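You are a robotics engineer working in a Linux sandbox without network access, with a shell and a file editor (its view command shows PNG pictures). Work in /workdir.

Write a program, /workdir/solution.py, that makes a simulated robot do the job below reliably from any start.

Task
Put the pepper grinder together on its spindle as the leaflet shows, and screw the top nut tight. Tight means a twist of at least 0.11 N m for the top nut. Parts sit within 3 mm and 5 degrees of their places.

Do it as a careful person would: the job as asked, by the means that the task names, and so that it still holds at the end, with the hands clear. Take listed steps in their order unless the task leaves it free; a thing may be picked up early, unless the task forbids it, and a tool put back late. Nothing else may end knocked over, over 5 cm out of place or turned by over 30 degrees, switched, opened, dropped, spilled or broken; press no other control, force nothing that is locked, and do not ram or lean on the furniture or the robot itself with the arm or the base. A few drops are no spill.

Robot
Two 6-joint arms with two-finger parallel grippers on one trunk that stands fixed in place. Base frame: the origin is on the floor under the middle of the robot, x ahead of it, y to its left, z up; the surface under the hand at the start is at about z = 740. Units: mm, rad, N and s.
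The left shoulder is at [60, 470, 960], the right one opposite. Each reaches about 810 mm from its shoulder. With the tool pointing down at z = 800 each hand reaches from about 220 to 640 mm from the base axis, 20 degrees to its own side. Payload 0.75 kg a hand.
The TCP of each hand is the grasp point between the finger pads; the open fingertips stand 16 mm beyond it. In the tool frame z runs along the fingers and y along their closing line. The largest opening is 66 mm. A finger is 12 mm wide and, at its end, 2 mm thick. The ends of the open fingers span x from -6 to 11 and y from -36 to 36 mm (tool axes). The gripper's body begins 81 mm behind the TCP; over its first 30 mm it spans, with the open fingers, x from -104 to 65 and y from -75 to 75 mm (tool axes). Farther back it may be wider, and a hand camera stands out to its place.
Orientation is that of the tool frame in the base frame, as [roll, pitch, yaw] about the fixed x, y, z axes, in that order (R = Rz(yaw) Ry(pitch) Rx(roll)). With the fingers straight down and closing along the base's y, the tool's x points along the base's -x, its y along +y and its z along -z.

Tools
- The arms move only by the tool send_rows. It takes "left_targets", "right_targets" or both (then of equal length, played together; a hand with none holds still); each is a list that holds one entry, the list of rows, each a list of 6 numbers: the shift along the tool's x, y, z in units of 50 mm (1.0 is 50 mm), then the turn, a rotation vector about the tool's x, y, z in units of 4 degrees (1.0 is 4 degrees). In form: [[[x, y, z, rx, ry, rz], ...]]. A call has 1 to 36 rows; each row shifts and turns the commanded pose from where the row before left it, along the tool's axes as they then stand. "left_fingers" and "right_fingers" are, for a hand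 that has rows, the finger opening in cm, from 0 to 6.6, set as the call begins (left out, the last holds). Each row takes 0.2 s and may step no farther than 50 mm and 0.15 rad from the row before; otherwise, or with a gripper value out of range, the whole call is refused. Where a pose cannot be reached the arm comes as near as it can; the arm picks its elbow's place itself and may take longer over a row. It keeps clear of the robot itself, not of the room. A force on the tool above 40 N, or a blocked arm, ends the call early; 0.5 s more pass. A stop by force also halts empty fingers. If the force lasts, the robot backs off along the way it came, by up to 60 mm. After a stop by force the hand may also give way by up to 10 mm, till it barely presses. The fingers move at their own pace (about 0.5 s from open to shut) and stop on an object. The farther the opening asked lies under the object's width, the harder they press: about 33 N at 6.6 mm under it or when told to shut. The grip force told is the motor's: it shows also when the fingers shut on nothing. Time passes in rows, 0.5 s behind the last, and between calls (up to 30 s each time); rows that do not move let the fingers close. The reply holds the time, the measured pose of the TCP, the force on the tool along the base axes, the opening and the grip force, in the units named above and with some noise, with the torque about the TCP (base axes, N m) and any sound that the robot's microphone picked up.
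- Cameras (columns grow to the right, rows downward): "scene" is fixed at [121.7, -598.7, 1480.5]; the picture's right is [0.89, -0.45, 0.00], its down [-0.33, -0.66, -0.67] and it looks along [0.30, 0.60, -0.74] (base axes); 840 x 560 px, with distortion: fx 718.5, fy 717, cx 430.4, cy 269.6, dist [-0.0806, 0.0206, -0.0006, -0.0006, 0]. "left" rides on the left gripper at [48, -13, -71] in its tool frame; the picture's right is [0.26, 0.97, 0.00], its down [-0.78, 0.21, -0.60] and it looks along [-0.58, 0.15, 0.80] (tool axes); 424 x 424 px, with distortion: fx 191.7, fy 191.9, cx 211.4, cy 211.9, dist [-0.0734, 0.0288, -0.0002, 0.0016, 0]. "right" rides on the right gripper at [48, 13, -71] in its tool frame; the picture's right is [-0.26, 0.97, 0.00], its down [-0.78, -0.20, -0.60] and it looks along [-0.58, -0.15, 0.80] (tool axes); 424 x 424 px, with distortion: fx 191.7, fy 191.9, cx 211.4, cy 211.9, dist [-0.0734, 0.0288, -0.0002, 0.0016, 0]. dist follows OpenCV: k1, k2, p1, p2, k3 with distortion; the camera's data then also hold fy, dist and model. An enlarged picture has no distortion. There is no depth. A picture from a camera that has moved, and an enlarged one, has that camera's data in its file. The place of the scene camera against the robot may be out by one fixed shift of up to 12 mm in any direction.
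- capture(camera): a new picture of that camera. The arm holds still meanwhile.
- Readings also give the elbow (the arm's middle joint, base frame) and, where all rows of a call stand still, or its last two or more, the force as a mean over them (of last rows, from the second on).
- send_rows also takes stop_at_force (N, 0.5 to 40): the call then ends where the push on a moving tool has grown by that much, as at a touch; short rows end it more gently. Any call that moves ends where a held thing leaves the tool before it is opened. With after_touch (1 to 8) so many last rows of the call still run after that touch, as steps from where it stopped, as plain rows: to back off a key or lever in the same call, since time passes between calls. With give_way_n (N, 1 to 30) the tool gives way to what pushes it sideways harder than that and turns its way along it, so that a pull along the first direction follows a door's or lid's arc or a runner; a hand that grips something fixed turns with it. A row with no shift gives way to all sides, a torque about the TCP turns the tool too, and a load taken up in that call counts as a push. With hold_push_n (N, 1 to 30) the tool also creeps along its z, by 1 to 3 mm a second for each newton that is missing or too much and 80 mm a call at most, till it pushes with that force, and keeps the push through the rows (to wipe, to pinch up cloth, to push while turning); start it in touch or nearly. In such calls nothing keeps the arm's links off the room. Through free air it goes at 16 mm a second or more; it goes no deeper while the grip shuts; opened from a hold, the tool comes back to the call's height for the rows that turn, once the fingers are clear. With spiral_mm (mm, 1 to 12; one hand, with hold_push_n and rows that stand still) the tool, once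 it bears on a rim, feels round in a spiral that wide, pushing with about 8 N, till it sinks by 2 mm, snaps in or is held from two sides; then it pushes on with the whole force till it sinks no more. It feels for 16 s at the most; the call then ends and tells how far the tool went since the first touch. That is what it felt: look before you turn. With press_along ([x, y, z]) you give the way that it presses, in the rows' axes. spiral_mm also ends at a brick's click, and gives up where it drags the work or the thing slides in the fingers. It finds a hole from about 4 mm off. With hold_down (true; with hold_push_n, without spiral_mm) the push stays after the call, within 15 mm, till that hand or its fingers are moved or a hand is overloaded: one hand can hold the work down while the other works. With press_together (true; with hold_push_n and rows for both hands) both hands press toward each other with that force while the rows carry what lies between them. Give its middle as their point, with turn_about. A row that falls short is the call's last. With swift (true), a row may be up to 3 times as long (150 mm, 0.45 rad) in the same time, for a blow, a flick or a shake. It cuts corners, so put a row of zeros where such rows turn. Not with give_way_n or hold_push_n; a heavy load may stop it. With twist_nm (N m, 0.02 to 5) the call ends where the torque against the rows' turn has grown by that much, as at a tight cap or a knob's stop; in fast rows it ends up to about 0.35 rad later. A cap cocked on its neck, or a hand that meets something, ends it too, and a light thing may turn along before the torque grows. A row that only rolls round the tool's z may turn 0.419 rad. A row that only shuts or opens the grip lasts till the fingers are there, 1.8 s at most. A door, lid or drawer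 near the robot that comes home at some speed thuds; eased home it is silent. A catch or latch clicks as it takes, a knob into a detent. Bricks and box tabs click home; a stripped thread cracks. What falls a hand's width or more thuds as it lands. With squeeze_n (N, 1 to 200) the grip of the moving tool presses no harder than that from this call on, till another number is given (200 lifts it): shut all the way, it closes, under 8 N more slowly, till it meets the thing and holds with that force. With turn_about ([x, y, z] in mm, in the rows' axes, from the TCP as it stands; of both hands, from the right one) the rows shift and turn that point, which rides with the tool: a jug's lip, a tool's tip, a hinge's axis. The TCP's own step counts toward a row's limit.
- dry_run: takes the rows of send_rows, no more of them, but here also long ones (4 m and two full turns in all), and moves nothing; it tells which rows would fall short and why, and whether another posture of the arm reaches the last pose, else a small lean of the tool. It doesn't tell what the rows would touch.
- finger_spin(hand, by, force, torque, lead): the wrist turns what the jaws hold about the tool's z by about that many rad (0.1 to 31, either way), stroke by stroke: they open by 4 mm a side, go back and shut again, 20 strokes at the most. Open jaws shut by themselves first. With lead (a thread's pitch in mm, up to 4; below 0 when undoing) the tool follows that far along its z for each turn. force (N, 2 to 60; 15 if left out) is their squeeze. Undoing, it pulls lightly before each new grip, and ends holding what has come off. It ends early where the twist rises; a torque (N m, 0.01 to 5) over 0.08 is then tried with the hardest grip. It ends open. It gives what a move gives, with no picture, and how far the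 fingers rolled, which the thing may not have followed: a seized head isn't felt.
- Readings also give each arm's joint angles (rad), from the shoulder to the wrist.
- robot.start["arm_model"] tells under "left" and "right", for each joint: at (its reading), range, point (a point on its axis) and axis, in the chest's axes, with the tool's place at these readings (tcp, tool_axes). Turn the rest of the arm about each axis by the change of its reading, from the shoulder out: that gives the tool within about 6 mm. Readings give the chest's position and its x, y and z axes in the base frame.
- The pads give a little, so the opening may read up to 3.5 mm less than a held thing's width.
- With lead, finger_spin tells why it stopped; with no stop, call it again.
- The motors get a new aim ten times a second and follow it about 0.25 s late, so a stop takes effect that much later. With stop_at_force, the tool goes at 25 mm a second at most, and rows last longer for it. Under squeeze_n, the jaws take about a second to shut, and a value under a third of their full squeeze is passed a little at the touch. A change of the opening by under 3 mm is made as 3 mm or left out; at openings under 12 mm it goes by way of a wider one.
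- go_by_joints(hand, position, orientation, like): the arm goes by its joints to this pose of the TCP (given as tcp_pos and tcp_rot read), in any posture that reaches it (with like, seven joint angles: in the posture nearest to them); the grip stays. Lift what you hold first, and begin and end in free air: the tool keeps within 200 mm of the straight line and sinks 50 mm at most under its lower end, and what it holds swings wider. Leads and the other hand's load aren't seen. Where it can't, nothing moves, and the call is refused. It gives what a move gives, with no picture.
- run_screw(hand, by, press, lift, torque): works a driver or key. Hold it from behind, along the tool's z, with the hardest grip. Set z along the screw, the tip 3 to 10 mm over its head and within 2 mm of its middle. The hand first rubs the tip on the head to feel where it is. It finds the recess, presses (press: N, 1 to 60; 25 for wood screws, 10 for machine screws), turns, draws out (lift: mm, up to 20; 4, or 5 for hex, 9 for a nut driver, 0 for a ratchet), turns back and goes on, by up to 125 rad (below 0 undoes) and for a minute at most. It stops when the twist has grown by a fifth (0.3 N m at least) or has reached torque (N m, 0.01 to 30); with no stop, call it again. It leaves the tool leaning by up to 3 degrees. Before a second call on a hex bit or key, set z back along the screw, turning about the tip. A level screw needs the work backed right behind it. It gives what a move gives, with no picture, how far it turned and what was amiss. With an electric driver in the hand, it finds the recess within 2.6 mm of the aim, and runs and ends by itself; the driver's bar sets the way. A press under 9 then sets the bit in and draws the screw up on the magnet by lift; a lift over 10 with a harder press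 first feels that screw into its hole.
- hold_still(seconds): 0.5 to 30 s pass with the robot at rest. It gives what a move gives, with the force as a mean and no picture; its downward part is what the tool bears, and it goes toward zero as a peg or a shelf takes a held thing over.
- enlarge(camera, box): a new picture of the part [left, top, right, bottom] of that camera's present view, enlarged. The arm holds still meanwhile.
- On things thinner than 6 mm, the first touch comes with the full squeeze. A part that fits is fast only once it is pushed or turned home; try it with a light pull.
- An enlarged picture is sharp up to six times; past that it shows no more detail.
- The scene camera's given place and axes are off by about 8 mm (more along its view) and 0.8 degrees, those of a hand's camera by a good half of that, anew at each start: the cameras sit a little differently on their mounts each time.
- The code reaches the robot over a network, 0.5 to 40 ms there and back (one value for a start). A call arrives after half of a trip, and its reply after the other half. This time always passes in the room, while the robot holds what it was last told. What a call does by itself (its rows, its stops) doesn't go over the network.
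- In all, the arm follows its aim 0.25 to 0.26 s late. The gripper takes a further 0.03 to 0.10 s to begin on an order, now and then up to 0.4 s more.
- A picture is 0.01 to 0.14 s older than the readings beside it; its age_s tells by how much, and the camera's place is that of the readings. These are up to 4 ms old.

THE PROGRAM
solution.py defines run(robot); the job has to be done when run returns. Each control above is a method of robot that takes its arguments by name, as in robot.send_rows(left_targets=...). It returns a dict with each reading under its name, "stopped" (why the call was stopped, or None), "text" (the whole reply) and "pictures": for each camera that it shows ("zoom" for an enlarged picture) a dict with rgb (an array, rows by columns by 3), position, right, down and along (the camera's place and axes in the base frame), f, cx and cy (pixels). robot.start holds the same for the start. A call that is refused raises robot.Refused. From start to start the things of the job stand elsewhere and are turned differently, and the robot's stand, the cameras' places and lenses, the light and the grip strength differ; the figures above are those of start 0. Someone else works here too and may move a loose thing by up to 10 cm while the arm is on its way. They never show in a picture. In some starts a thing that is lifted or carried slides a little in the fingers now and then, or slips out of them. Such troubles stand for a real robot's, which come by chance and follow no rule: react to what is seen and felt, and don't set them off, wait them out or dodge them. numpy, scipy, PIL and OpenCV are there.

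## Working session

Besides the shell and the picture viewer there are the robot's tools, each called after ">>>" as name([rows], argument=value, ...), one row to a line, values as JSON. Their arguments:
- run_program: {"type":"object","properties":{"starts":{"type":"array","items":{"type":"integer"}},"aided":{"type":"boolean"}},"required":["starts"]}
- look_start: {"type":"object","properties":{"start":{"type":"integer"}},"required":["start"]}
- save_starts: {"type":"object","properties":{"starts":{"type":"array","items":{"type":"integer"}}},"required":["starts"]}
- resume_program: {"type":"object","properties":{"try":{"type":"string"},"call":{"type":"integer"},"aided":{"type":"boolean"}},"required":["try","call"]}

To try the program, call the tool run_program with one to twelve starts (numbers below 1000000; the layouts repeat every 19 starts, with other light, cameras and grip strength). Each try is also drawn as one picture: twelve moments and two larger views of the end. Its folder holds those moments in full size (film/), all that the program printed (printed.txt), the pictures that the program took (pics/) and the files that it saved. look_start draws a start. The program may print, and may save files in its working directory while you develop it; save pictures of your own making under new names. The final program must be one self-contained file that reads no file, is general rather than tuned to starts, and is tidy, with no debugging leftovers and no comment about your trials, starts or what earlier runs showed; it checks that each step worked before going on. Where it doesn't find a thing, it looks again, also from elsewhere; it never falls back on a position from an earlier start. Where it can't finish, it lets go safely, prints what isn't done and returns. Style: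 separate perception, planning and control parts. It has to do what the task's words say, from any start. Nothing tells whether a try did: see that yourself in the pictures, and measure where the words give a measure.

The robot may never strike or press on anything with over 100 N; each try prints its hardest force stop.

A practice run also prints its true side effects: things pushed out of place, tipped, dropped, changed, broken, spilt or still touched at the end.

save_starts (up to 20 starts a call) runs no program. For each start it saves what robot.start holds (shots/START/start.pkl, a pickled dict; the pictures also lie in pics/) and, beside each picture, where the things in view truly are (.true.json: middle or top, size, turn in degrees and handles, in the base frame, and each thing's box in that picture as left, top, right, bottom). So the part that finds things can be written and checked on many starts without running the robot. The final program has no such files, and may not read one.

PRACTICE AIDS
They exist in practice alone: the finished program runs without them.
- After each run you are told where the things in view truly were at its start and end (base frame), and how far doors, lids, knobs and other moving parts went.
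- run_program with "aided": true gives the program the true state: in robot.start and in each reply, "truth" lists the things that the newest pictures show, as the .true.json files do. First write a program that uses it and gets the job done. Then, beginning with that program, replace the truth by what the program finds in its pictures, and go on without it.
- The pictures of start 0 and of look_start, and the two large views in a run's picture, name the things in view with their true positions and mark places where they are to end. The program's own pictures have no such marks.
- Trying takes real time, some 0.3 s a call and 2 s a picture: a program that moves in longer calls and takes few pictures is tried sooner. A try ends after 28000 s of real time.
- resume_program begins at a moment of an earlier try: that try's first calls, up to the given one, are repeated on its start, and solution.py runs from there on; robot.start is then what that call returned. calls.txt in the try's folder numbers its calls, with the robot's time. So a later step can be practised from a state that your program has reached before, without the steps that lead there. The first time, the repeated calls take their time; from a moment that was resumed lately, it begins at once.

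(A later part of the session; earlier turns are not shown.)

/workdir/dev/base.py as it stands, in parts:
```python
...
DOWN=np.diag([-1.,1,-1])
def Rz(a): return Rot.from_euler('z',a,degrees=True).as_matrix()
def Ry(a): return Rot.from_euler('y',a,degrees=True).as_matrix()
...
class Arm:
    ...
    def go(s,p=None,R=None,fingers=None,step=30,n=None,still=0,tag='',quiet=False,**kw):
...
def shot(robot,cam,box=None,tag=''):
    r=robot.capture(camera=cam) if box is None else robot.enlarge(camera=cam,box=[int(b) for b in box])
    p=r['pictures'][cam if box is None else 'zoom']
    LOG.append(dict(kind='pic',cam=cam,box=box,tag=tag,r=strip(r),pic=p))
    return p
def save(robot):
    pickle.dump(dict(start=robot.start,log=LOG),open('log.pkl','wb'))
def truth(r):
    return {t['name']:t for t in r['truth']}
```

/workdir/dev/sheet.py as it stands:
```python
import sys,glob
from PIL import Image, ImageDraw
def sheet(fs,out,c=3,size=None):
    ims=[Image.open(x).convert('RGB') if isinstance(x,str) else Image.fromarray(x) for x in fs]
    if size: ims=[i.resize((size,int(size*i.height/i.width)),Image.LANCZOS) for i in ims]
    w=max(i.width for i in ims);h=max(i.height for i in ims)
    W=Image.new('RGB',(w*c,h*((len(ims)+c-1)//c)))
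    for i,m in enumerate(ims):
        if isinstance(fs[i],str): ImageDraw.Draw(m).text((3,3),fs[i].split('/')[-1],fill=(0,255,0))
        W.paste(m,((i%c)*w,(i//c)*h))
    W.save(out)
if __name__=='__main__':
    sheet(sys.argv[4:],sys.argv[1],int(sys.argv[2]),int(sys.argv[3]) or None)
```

View /workdir/view/a.png

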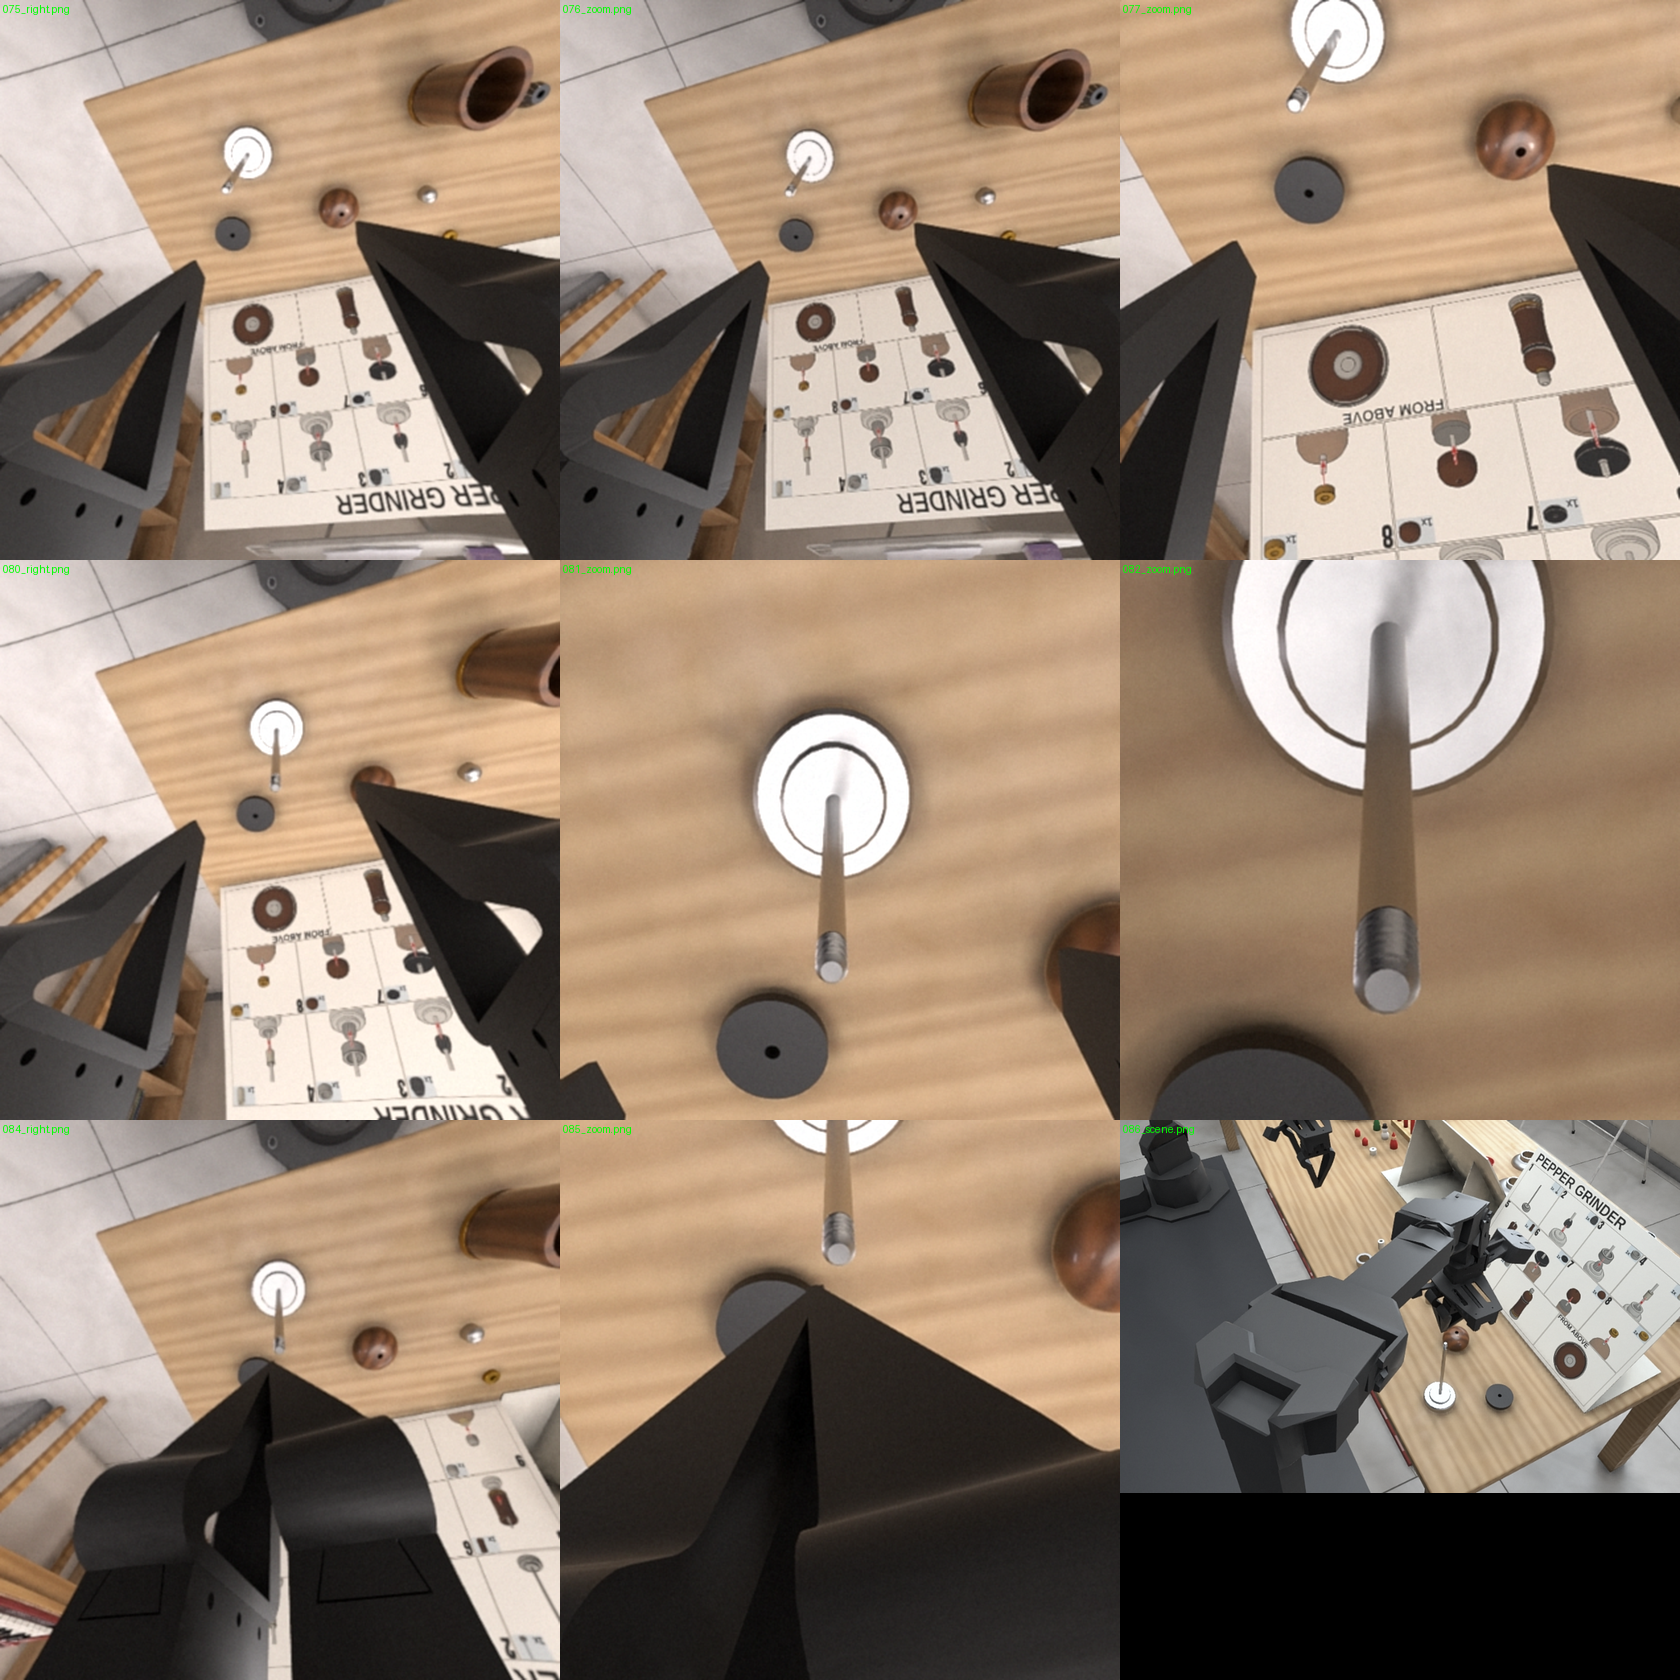

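```bash
cd /workdir; cat > dev/e2.py <<'EOF'
def proj(p, X):
    d=np.array(X,float)-p['position']
    x=d@p['right']/(d@p['along']); y=d@p['down']/(d@p['along'])
    r2=x*x+y*y; k=p.get('dist',[0,0]); s=1+k[0]*r2+k[1]*r2*r2
    return np.array([p['cx']+p['f']*x*s, p['cy']+p.get('fy',p['f'])*y*s])
def run(robot):
    T=truth(robot.start)
    p=robot.start['pictures']['scene']
    def z(X,h,tag):
        u,v=proj(p,X)
        try: shot(robot,'scene',[max(u-h*1.5,0),max(v-h,0),min(u+h*1.5,840),min(v+h,560)],tag)
        except robot.Refused as e: print(e)
    for n,t in T.items():
        if n=='leaflet': continue
        c=np.array(t['centre'])
        if 'foot' in n:
            z(c+[0,0,70],45,'tip'); z(c-[0,0,70],45,'base')
        z(c,max(45,t['size'][2]*0.6),n)
    a=Arm(robot,'right'); b=Arm(robot,'left')
    b.go([250,400,1080],DOWN)
    for yaw,f in ((0,66),(-90,66),(-90,20),(90,20)):
        a.go([330,-260,930],Rz(yaw)@DOWN,fingers=f,still=3)
        z(a.p+[0,0,70],150,'hand'); z(a.p+[0,0,20],60,'hand')
    save(robot)
EOF
cat dev/base.py dev/e2.py > solution.py; cat shots/18/pics/000_scene.json
```

```text
{"position": [196.6, -747.1, 1051.8], "right": [0.9844, -0.1757, 0.0], "down": [-0.0428, -0.24, -0.9698], "along": [0.1704, 0.9547, -0.2438], "f": 718.5, "cx": 430.4, "cy": 269.6, "fy": 717.0, "dist": [-0.0806, 0.0206, -0.0006, -0.0006, 0], "model": "radial", "age_s": 0.052}
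```

>>> run_program(starts=[18], aided=true)

```text
start 18: the program ran to its end; ended at 18 s after 24 calls; force stops 0; side effects: none; picture: runs/004_start18/film.png
truly, at the start (base frame, mm): pepper grinder foot middle [300.0, 92.0, 823.0], turned -21.0 degrees; cone burr middle [328.0, 310.0, 749.0], turned -52.0 degrees; ring burr middle [302.0, 12.0, 748.0], turned 130.0 degrees; spindle bush middle [431.0, -73.0, 752.0], turned 82.0 degrees; pepper grinder barrel middle [381.0, 111.0, 787.0], turned -89.0 degrees; spindle guide middle [445.0, -143.0, 747.0], turned 28.0 degrees; pepper grinder head middle [415.0, 33.0, 756.0], turned 21.0 degrees; brass collar middle [300.0, -153.0, 744.0], turned 48.0 degrees; top nut middle [269.0, -220.0, 750.0], turned -138.0 degrees; leaflet middle [624.0, -65.0, 873.0], turned -90.0 degrees
truly, at the end (base frame, mm): pepper grinder foot middle [300.0, 92.0, 823.0], turned -21.0 degrees; cone burr middle [328.0, 310.0, 749.0], turned -52.0 degrees; ring burr middle [302.0, 12.0, 748.0], turned 130.0 degrees; spindle bush middle [431.0, -73.0, 752.0], turned 82.0 degrees; pepper grinder barrel middle [381.0, 111.0, 787.0], turned -89.0 degrees; spindle guide middle [445.0, -143.0, 747.0], turned 28.0 degrees; pepper grinder head middle [415.0, 33.0, 756.0], turned 21.0 degrees; brass collar middle [300.0, -153.0, 744.0], turned 48.0 degrees; top nut middle [269.0, -220.0, 750.0], turned -138.0 degrees; leaflet middle [624.0, -65.0, 873.0], turned -90.0 degrees
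 left t 2.9 cmd [ 250.  400. 1080.] err [ 1.5 -1.1 -0.2] rot [-0.38 -0.11  0.09] F [6.5, -2.5, 3.6] op 66.0 0.0 
 right t 5.6 cmd [ 330. -260.  930.] err [-1.3  1.1 -2.5] rot [-0.21  0.63  0.09] F [8.7, 6.7, -0.1] op 66.0 0.0 
 right t 9.6 cmd [ 330. -260.  930.] err [-0.8  0.9 -2.4] rot [-0.    0.61  0.13] F [4.6, 2.9, -2.3] op 66.0 0.0 
 right t 11.6 cmd [ 330. -260.  930.] err [-0.8  0.9 -2.3] rot [-0.    0.61  0.13] F [3.4, 2.4, -1.4] op 20.4 0.0 
 right t 18.2 cmd [ 330. -260.  930.] err [-0.6  1.2 -2. ] rot [ 0.11  0.49 -0.07] F [2.8, 3.1, -2.6] op 20.4 0.1
```

```bash
cd /workdir; d=$(ls -d runs/* | tail -1); echo $d; ls $d/pics/*zoom.png | wc -l; python3 dev/sheet.py view/a.png 2 0 $(ls $d/pics/*zoom.png | tail -8)
```

```text
runs/004_start18
19
```

View /workdir/view/a.png

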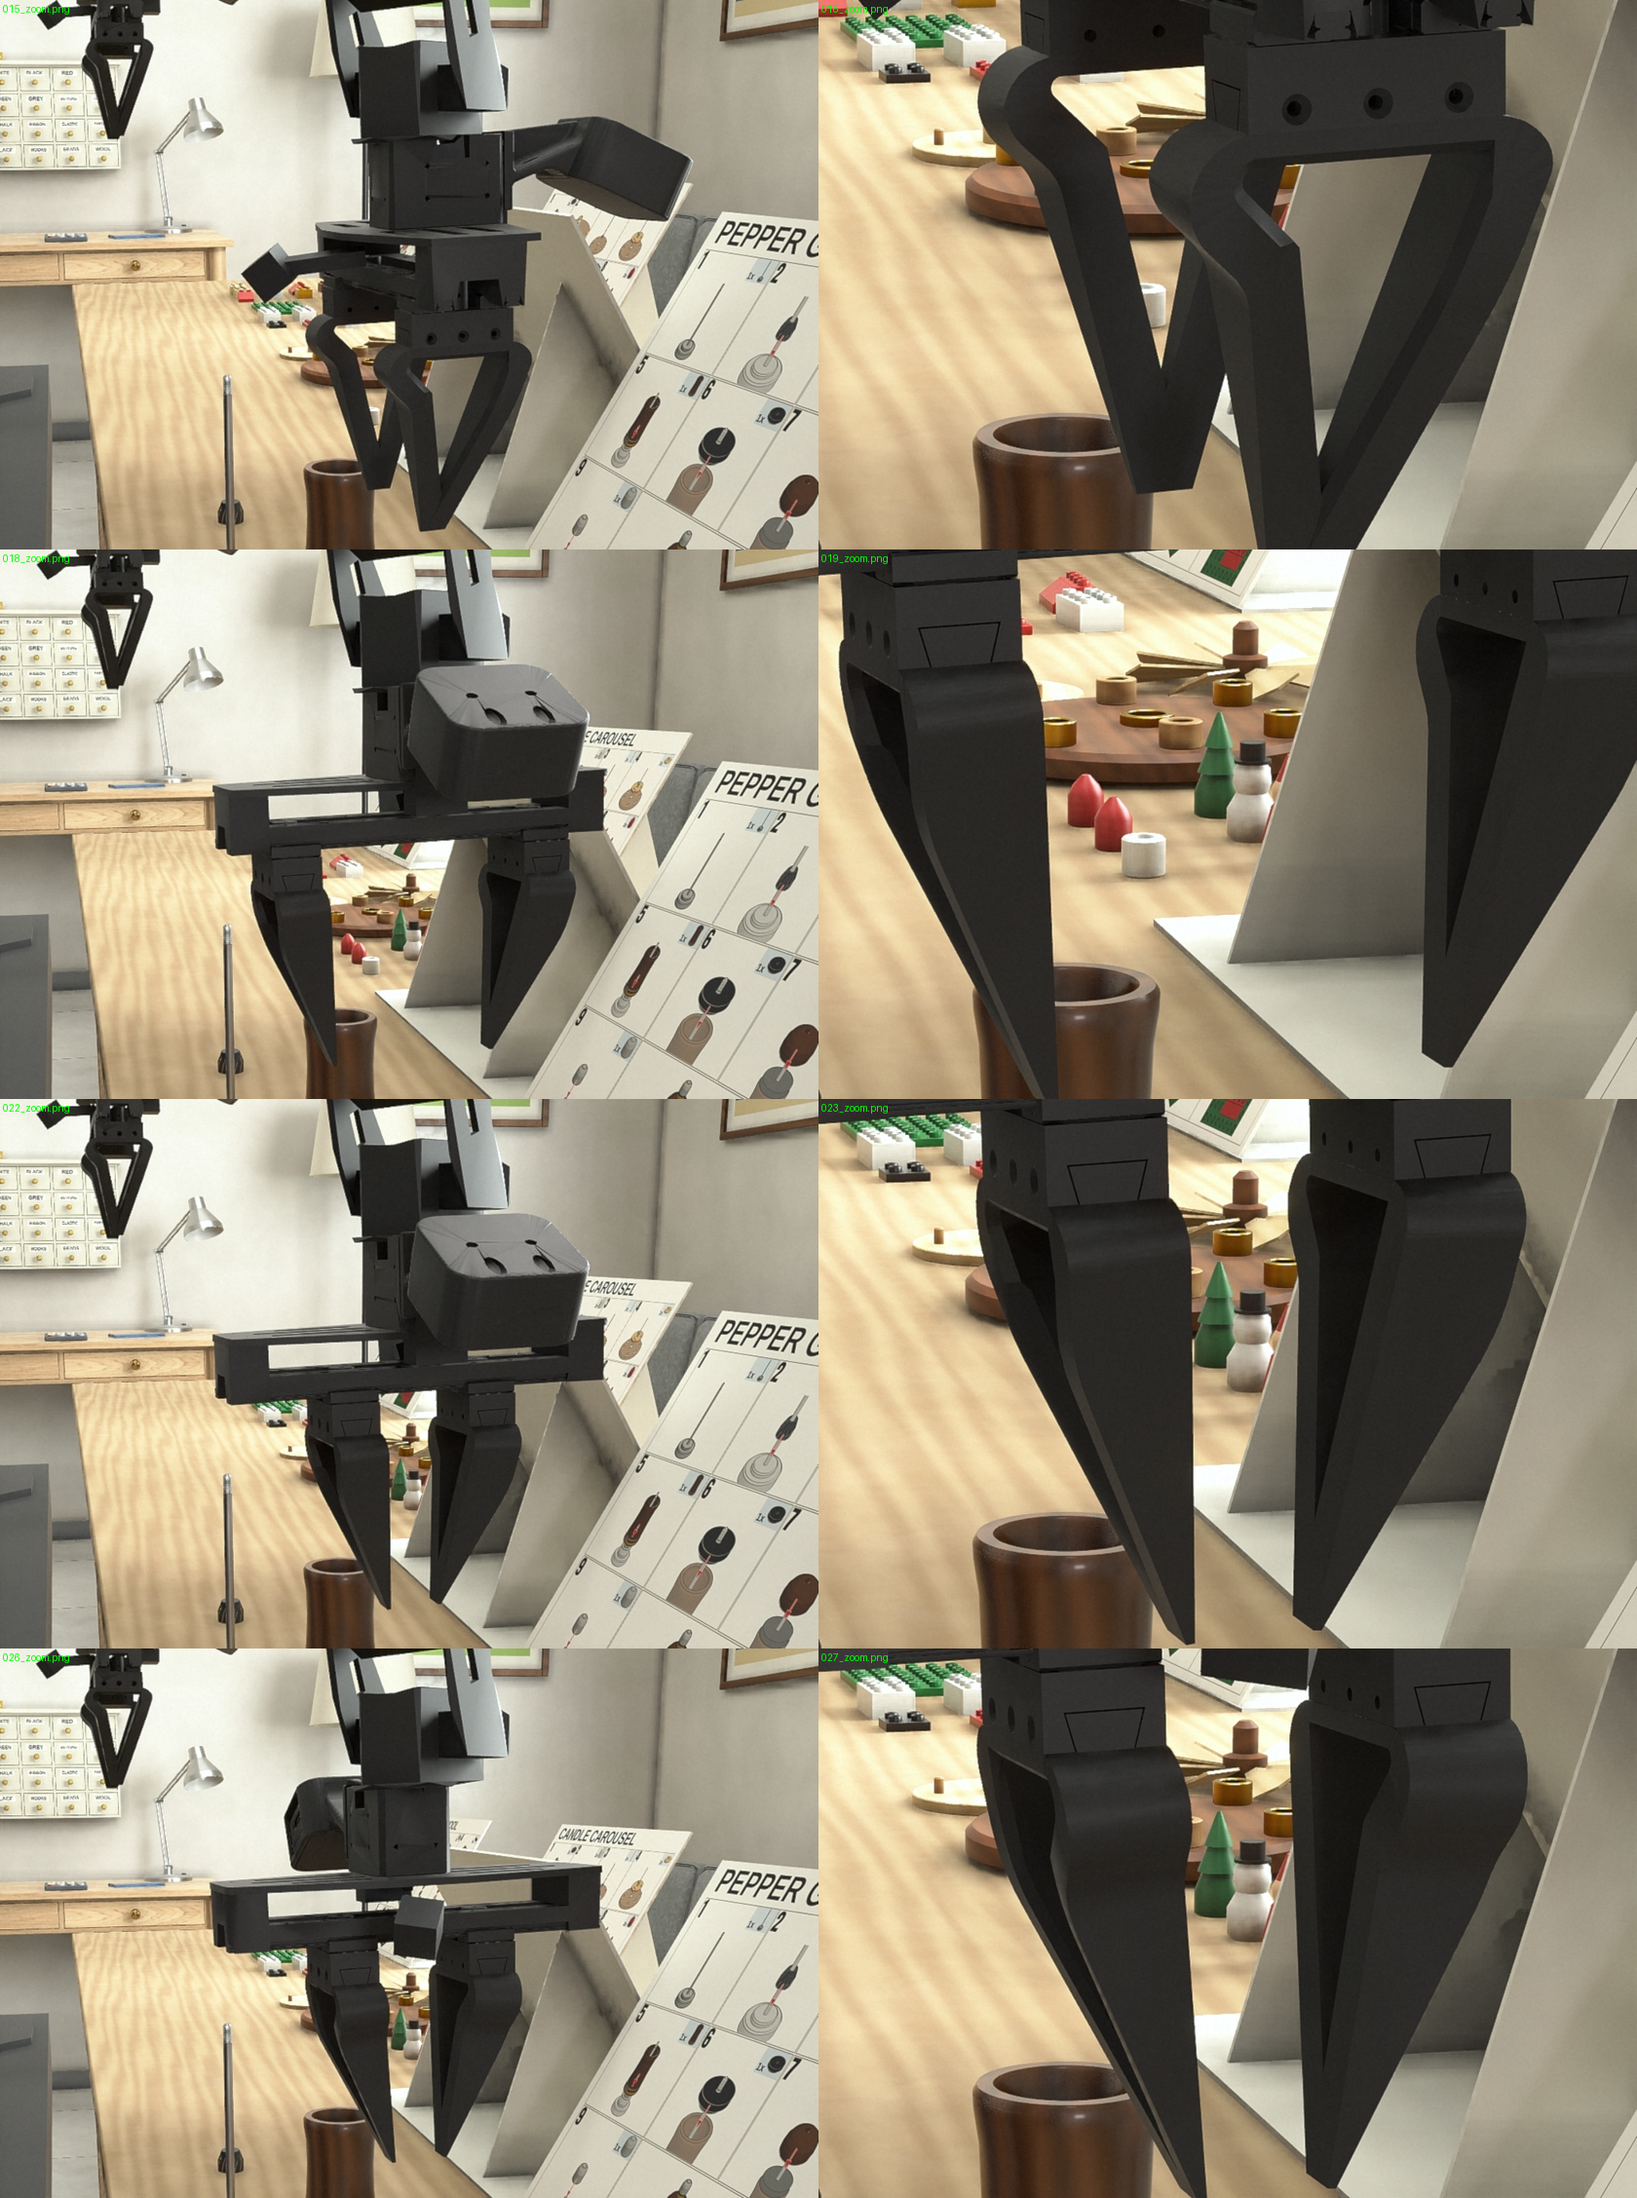

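```bash
cd /workdir; cat > dev/rect.py <<'EOF'
# side views re-projected on the vertical plane through each part, with a mm grid
import pickle,numpy as np,cv2,sys
sys.path.insert(0,'dev')
from sheet import sheet
D=pickle.load(open('runs/004_start18/log.pkl','rb'))
T={t['name']:t for t in D['start']['truth']}
out=[]
for l in D['log']:
    if l['kind']!='pic' or l['tag']=='hand': continue
    p=l['pic']; tag=l['tag']
    t=T['pepper grinder foot'] if tag in('tip','base') else T[tag]
    if tag=='pepper grinder foot': continue
    c=np.array(t['centre']); 
    if tag=='tip': c=c+[0,0,70]
    if tag=='base': c=c-[0,0,70]
    d=np.linalg.norm(c-p['position']); v=(c-p['position'])/d
    s=p['f']/((c-p['position'])@p['along'])
    print(tag,'px/mm',s,'elev',np.degrees(np.arcsin(-v[2])), 'offaxis',np.degrees(np.arccos(v@p['along'])))
    out.append(p['rgb'])
sheet(out[:4],'view/a.png',2); sheet(out[4:],'view/b.png',2)
EOF
python3 dev/rect.py
```

```text
tip px/mm 5.201046665885334 elev 10.637901241741499 offaxis 4.6304405559555475
base px/mm 4.998678882125093 elev 19.464557889075724 offaxis 6.137305371484665
cone burr px/mm 4.03672222208301 elev 15.868141279329974 offaxis 3.451966737872026
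ring burr px/mm 5.4495964851063805 elev 21.62376350812538 offaxis 7.817280026981098
spindle bush px/mm 5.841556686500715 elev 22.78581630200766 offaxis 12.208235154764386
pepper grinder barrel px/mm 3.845245813883612 elev 16.788626104898444 offaxis 3.3396461107297983
spindle guide px/mm 6.3258983956185 elev 25.01576694720604 offaxis 15.854801618844839
pepper grinder head px/mm 5.204586241306521 elev 20.05927022394831 offaxis 7.964072004656795
brass collar px/mm 6.706541793312574 elev 27.040745081158406 offaxis 12.940483666609937
top nut px/mm 7.454957467787224 elev 29.563682680959197 offaxis 15.6050881466248
```

View /workdir/view/a.png

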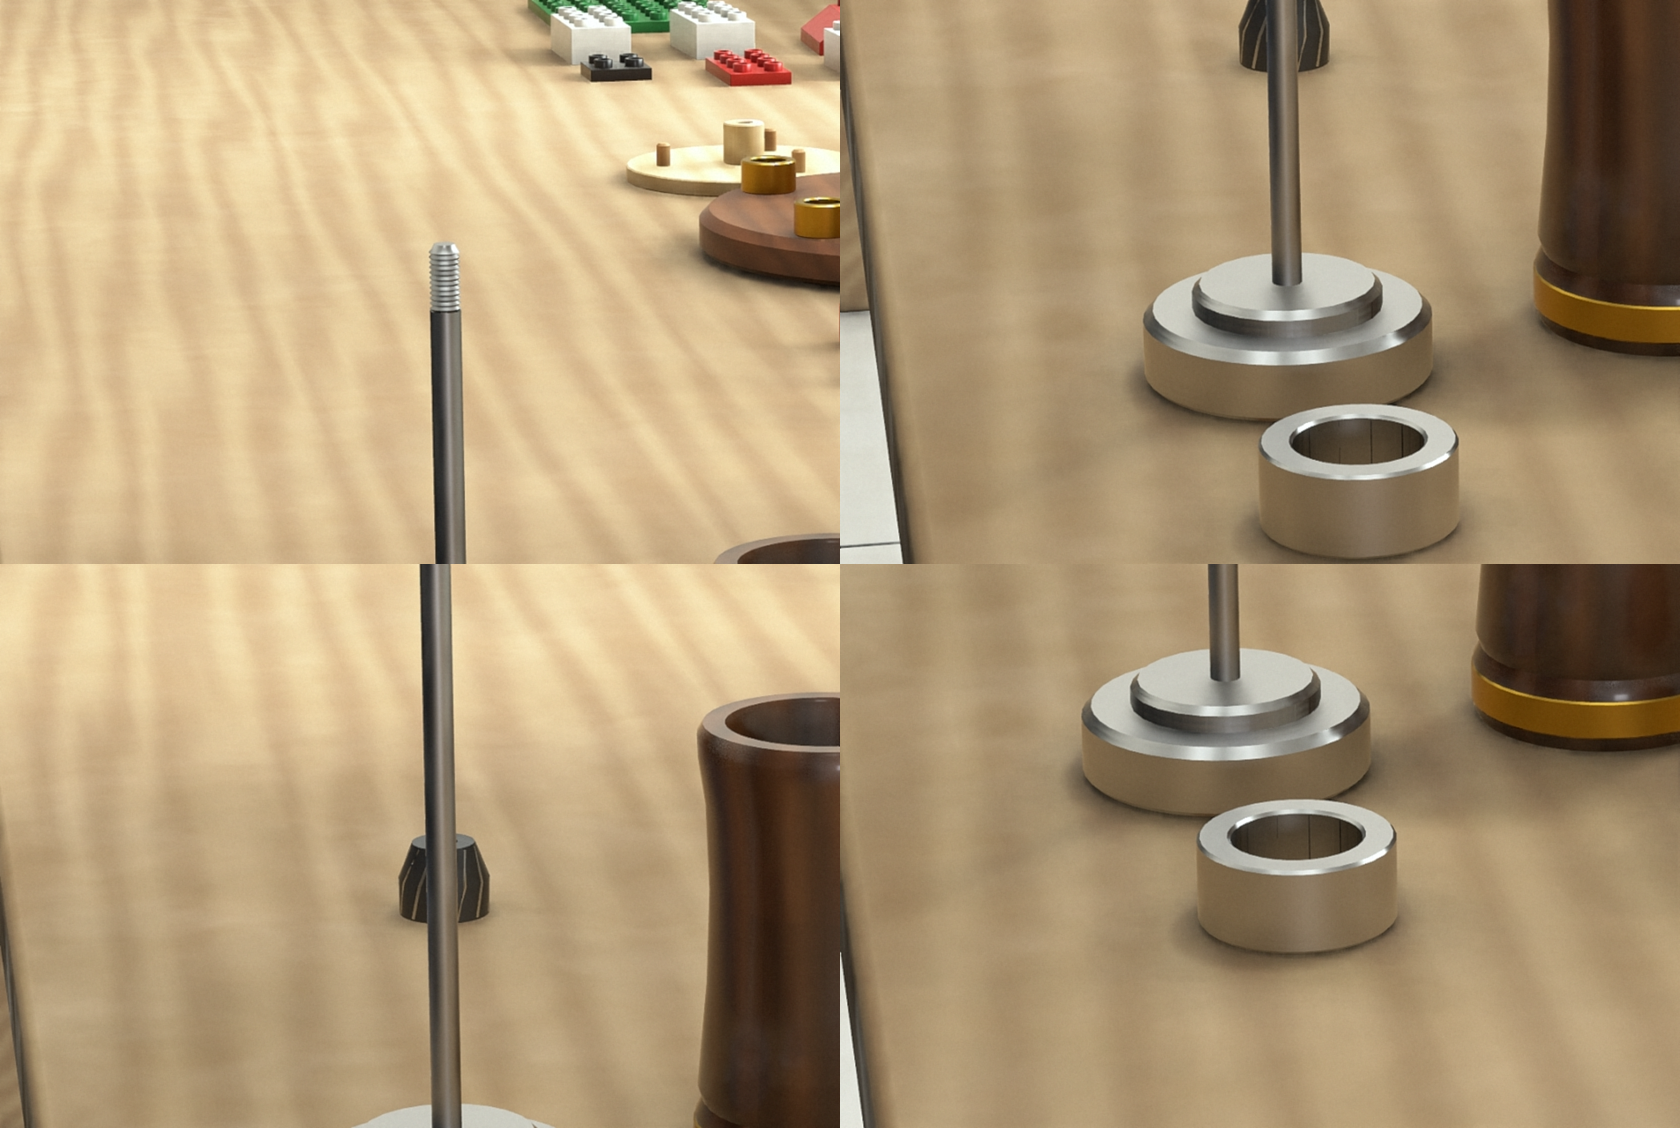

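View /workdir/view/b.png

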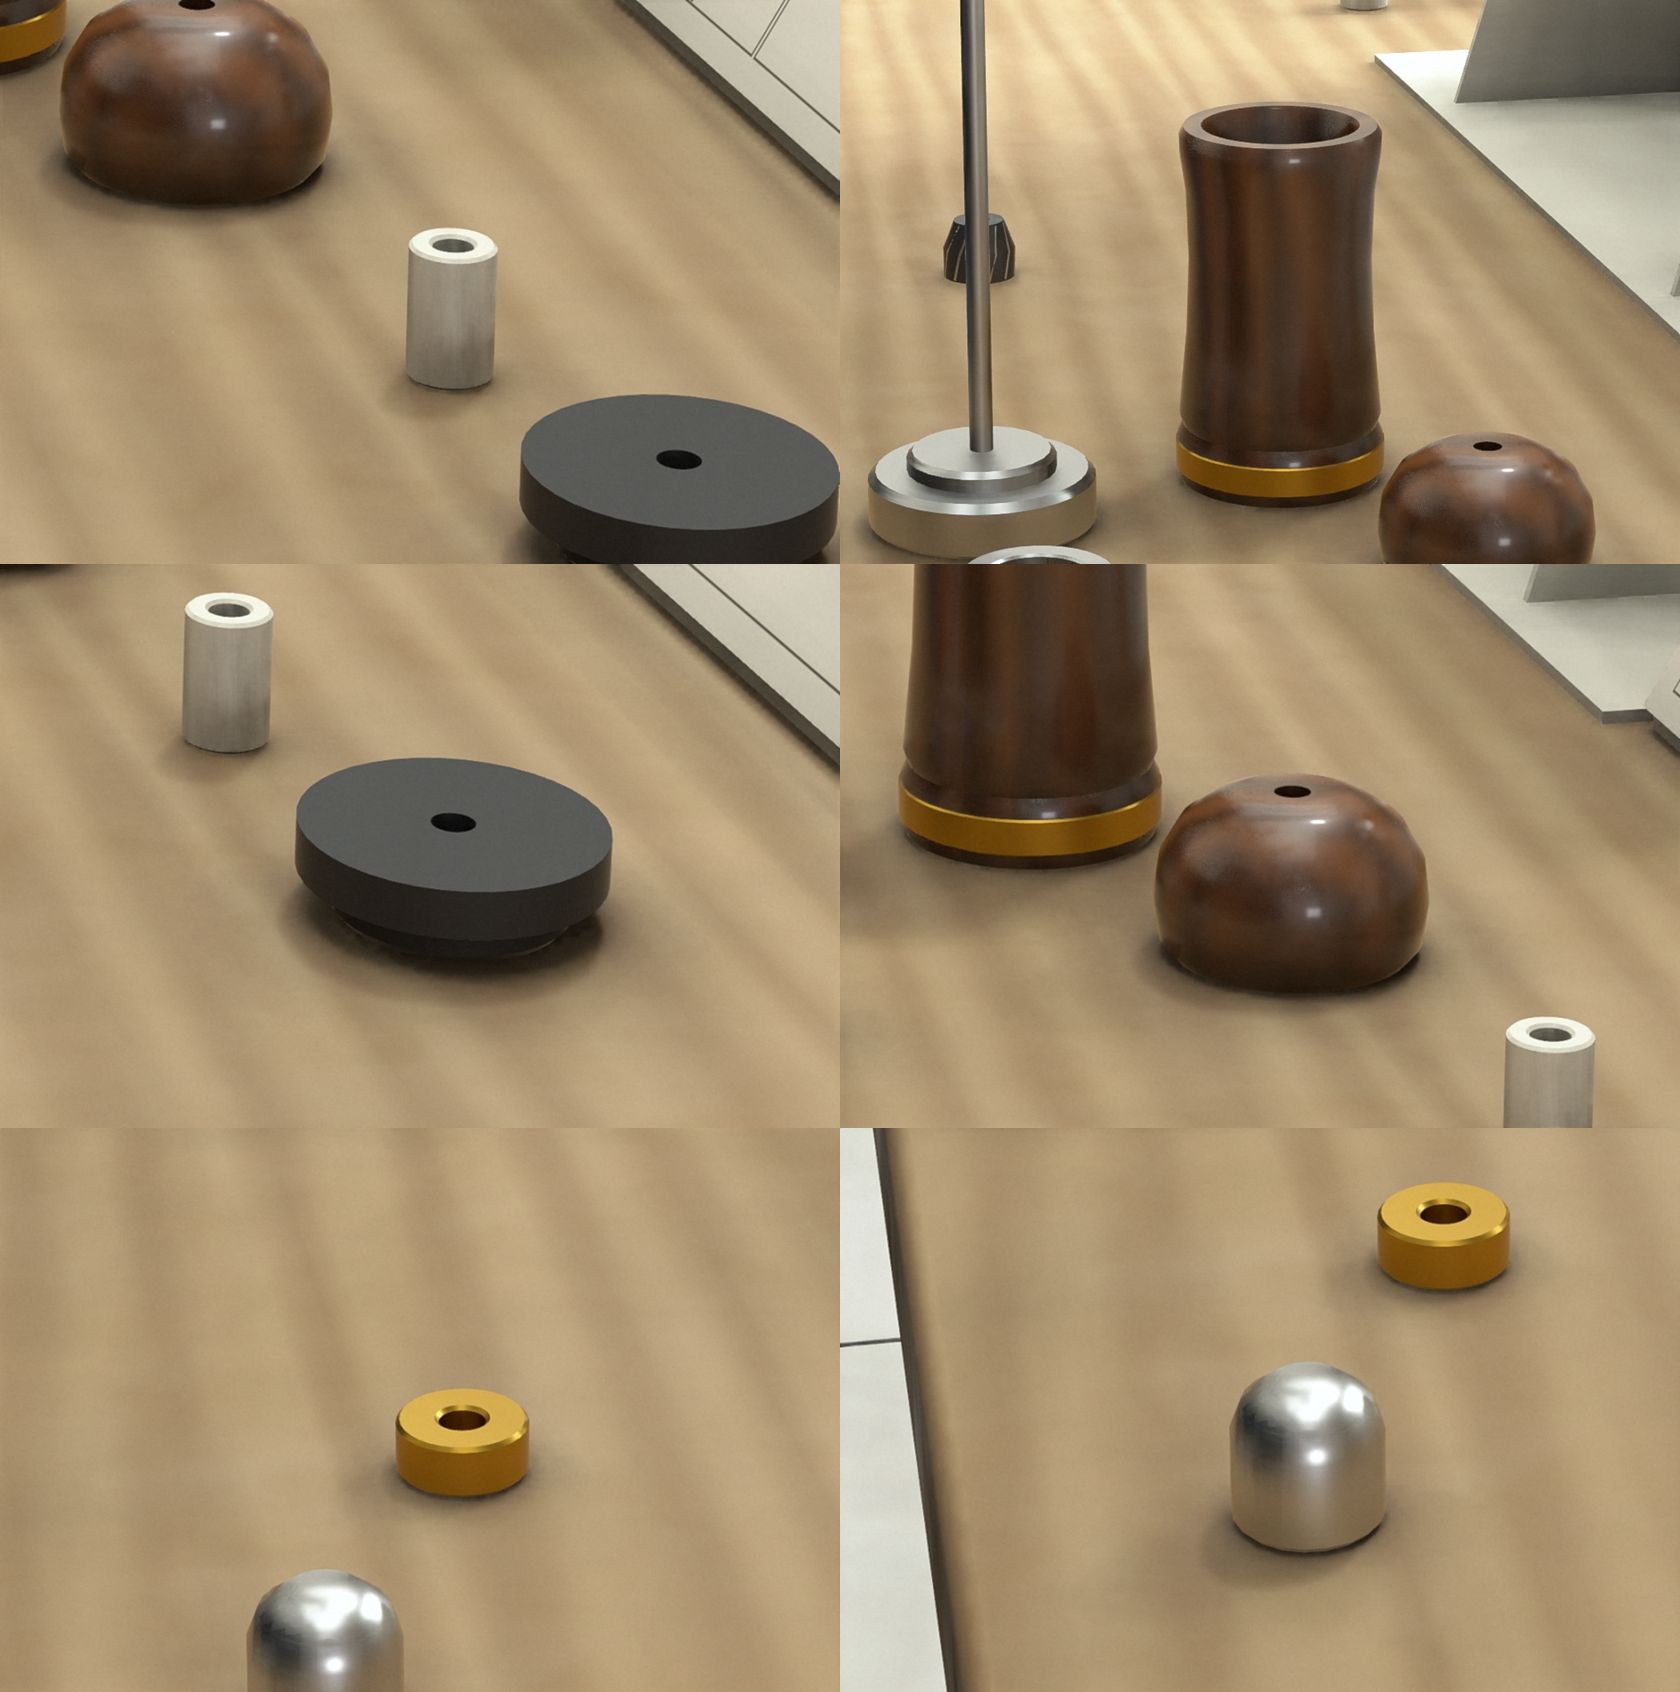

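```bash
cd /workdir; cat > dev/kin.py <<'EOF'
class Kin:
    def __init__(s,m,chest=np.array([0,0,960.])):
        k=[0,1,3,4,5,6]
        s.at=np.array(m['at'])[k]; s.range=np.array(m['range'])[k]
        s.point=np.array(m['point'])[k]+chest
        a=np.array(m['axis'])[k]; s.axis=a/np.linalg.norm(a,axis=1)[:,None]
        s.tcp=np.array(m['tcp'])+chest
        u,_,v=np.linalg.svd(np.array(m['tool_axes']).T); s.R=u@v
    def fk(s,q):
        R=np.eye(3); t=np.zeros(3); P=[];A=[]
        for Rj,p,a in zip(Rot.from_rotvec(s.axis*(q-s.at)[:,None]).as_matrix(),s.point,s.axis):
            P.append(R@p+t); A.append(R@a)
            t=t+R@(p-Rj@p); R=R@Rj
        return R@s.tcp+t,R@s.R,np.array(P),np.array(A)
    def jac(s,q):
        p,R,P,A=s.fk(q)
        return np.vstack([np.cross(A,p-P).T,A.T])
    def ik(s,p,R,q):
        q=np.array(q,float); W=np.array([1,1,1,200,200,200.])
        for i in range(40):
            pp,RR,P,A=s.fk(q)
            e=np.r_[p-pp,Rot.from_matrix(R@RR.T).as_rotvec()]*W
            if np.abs(e).max()<0.01: return q
            J=np.vstack([np.cross(A,pp-P).T,A.T])*W[:,None]
            d=np.linalg.solve(J.T@J+np.eye(6)*25,J.T@e)
            q=np.clip(q+d/max(1,np.abs(d).max()/0.4),s.range[:,0],s.range[:,1])
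        return None
def box(x,y,z,step=12):
    g=np.meshgrid(*[np.linspace(a,b,int(np.ceil((b-a)/step))+1) for a,b in (x,y,z)])
    return np.stack(g,-1).reshape(-1,3)
def hand_points(side,opening=66):
    sg=1 if side=='right' else -1
    P=[box((-36,16),(-75,75),(-108,-81)),box((16,66),(sg*13-10,sg*13+10),(-92,-68)),box((-106,-25),(-32,32),(-152,-106)),box((-35,35),(-35,35),(-230,-108),18)]
    for z in np.arange(16,-82,-8):
        f=min((16-z)/70,1)
        for s in (-1,1): P.append(box((-6-f*30,8+f*16),sorted((s*opening/2,s*(opening/2+2+f*26))),(z,z)))
    return np.vstack(P)
EOF
cat > dev/e3.py <<'EOF'
def run(robot):
    T=truth(robot.start)
    rng=np.random.default_rng(int(abs(robot.start['right_tcp_pos'][0])*10))
    wall=T['leaflet']['centre'][0]-100 if 'leaflet' in T else 480
    obs=[(np.array(t['centre'][:2]),t['size'][0]/2,t['foot_top_z'][1]) for n,t in T.items() if n!='leaflet']
    arms={s:Arm(robot,s) for s in ('left','right')}
    for s,a in arms.items(): a.go([250,(1 if s=='left' else -1)*420,1060],DOWN,step=45)
    for s,a in arms.items():
        sg=1 if s=='left' else -1
        K=Kin(robot.start['arm_model'][s]); H=hand_points(s)
        def clear(p,R):
            X=H@R.T+p
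            c=min(X[:,2].min()-740, np.maximum(wall-X[:,0],X[:,2]-1005).min())
            for o,r,top in obs: c=min(c,np.maximum(np.linalg.norm(X[:,:2]-o,axis=1)-r,X[:,2]-top).min())
            return c
        for y in (330,200,70):
            a.go([310,sg*y,1020],DOWN,step=45,still=2,quiet=True); shot(robot,s,tag='survey')
        n=0
        for it in range(3000):
            if n>=NP: break
            p=np.array([rng.uniform(250,520),sg*rng.uniform(-130,330),rng.uniform(820,1000)])
            az=np.degrees(np.arctan2(p[1]-sg*470,p[0]-60))
            R=Rz(az+rng.uniform(-70,70))@Ry(-rng.uniform(-5,30))@DOWN
            cam=p+R@[48,-sg*13,-71]
            seen=0
            for o,r,top in obs:
                d=R.T@(np.r_[o,750]-cam); d/=np.linalg.norm(d)
                if d[2]>0.72 and -0.5<d[0]/d[2]<0.15: seen+=1
            if seen<3: continue
            q=np.array(a.last[s+'_joint angles'])[[0,1,3,4,5,6]]
            ok=False
            for via in ([(p,R)],[(np.r_[a.p[:2],980],a.R),(np.r_[p[:2],980],R),(p,R)]):
                p0,R0=a.p,a.R; ok=True; qq=q
                for p1,R1 in via:
                    rv=Rot.from_matrix(R0.T@R1).as_rotvec()
                    for f in np.linspace(0.125,1,8):
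                        pp=p0+(p1-p0)*f; RR=R0@Rot.from_rotvec(rv*f).as_matrix()
                        if clear(pp,RR)<30: ok=False;break
                        qq=K.ik(pp,RR,qq)
                        if qq is None or qq[4]<0.35 or np.linalg.norm(pp-RR[:,2]*200-K.point[1])>590: ok=False;break
                    if not ok: break
                    p0,R0=p1,R1
                if ok: break
            if not ok: continue
            for p1,R1 in via: a.go(p1,R1,step=45,quiet=True,still=2 if p1 is p else 0)
            shot(robot,s,tag='cal'); n+=1
            if a.last['stopped']: print(a.last['stopped'])
        a.go(np.r_[a.p[:2],980],quiet=True); a.go([250,sg*420,1060],DOWN,step=45)
    save(robot)
EOF
(cat dev/base.py dev/kin.py; echo NP=24; cat dev/e3.py) > solution.py
```

```text
(no output)
```

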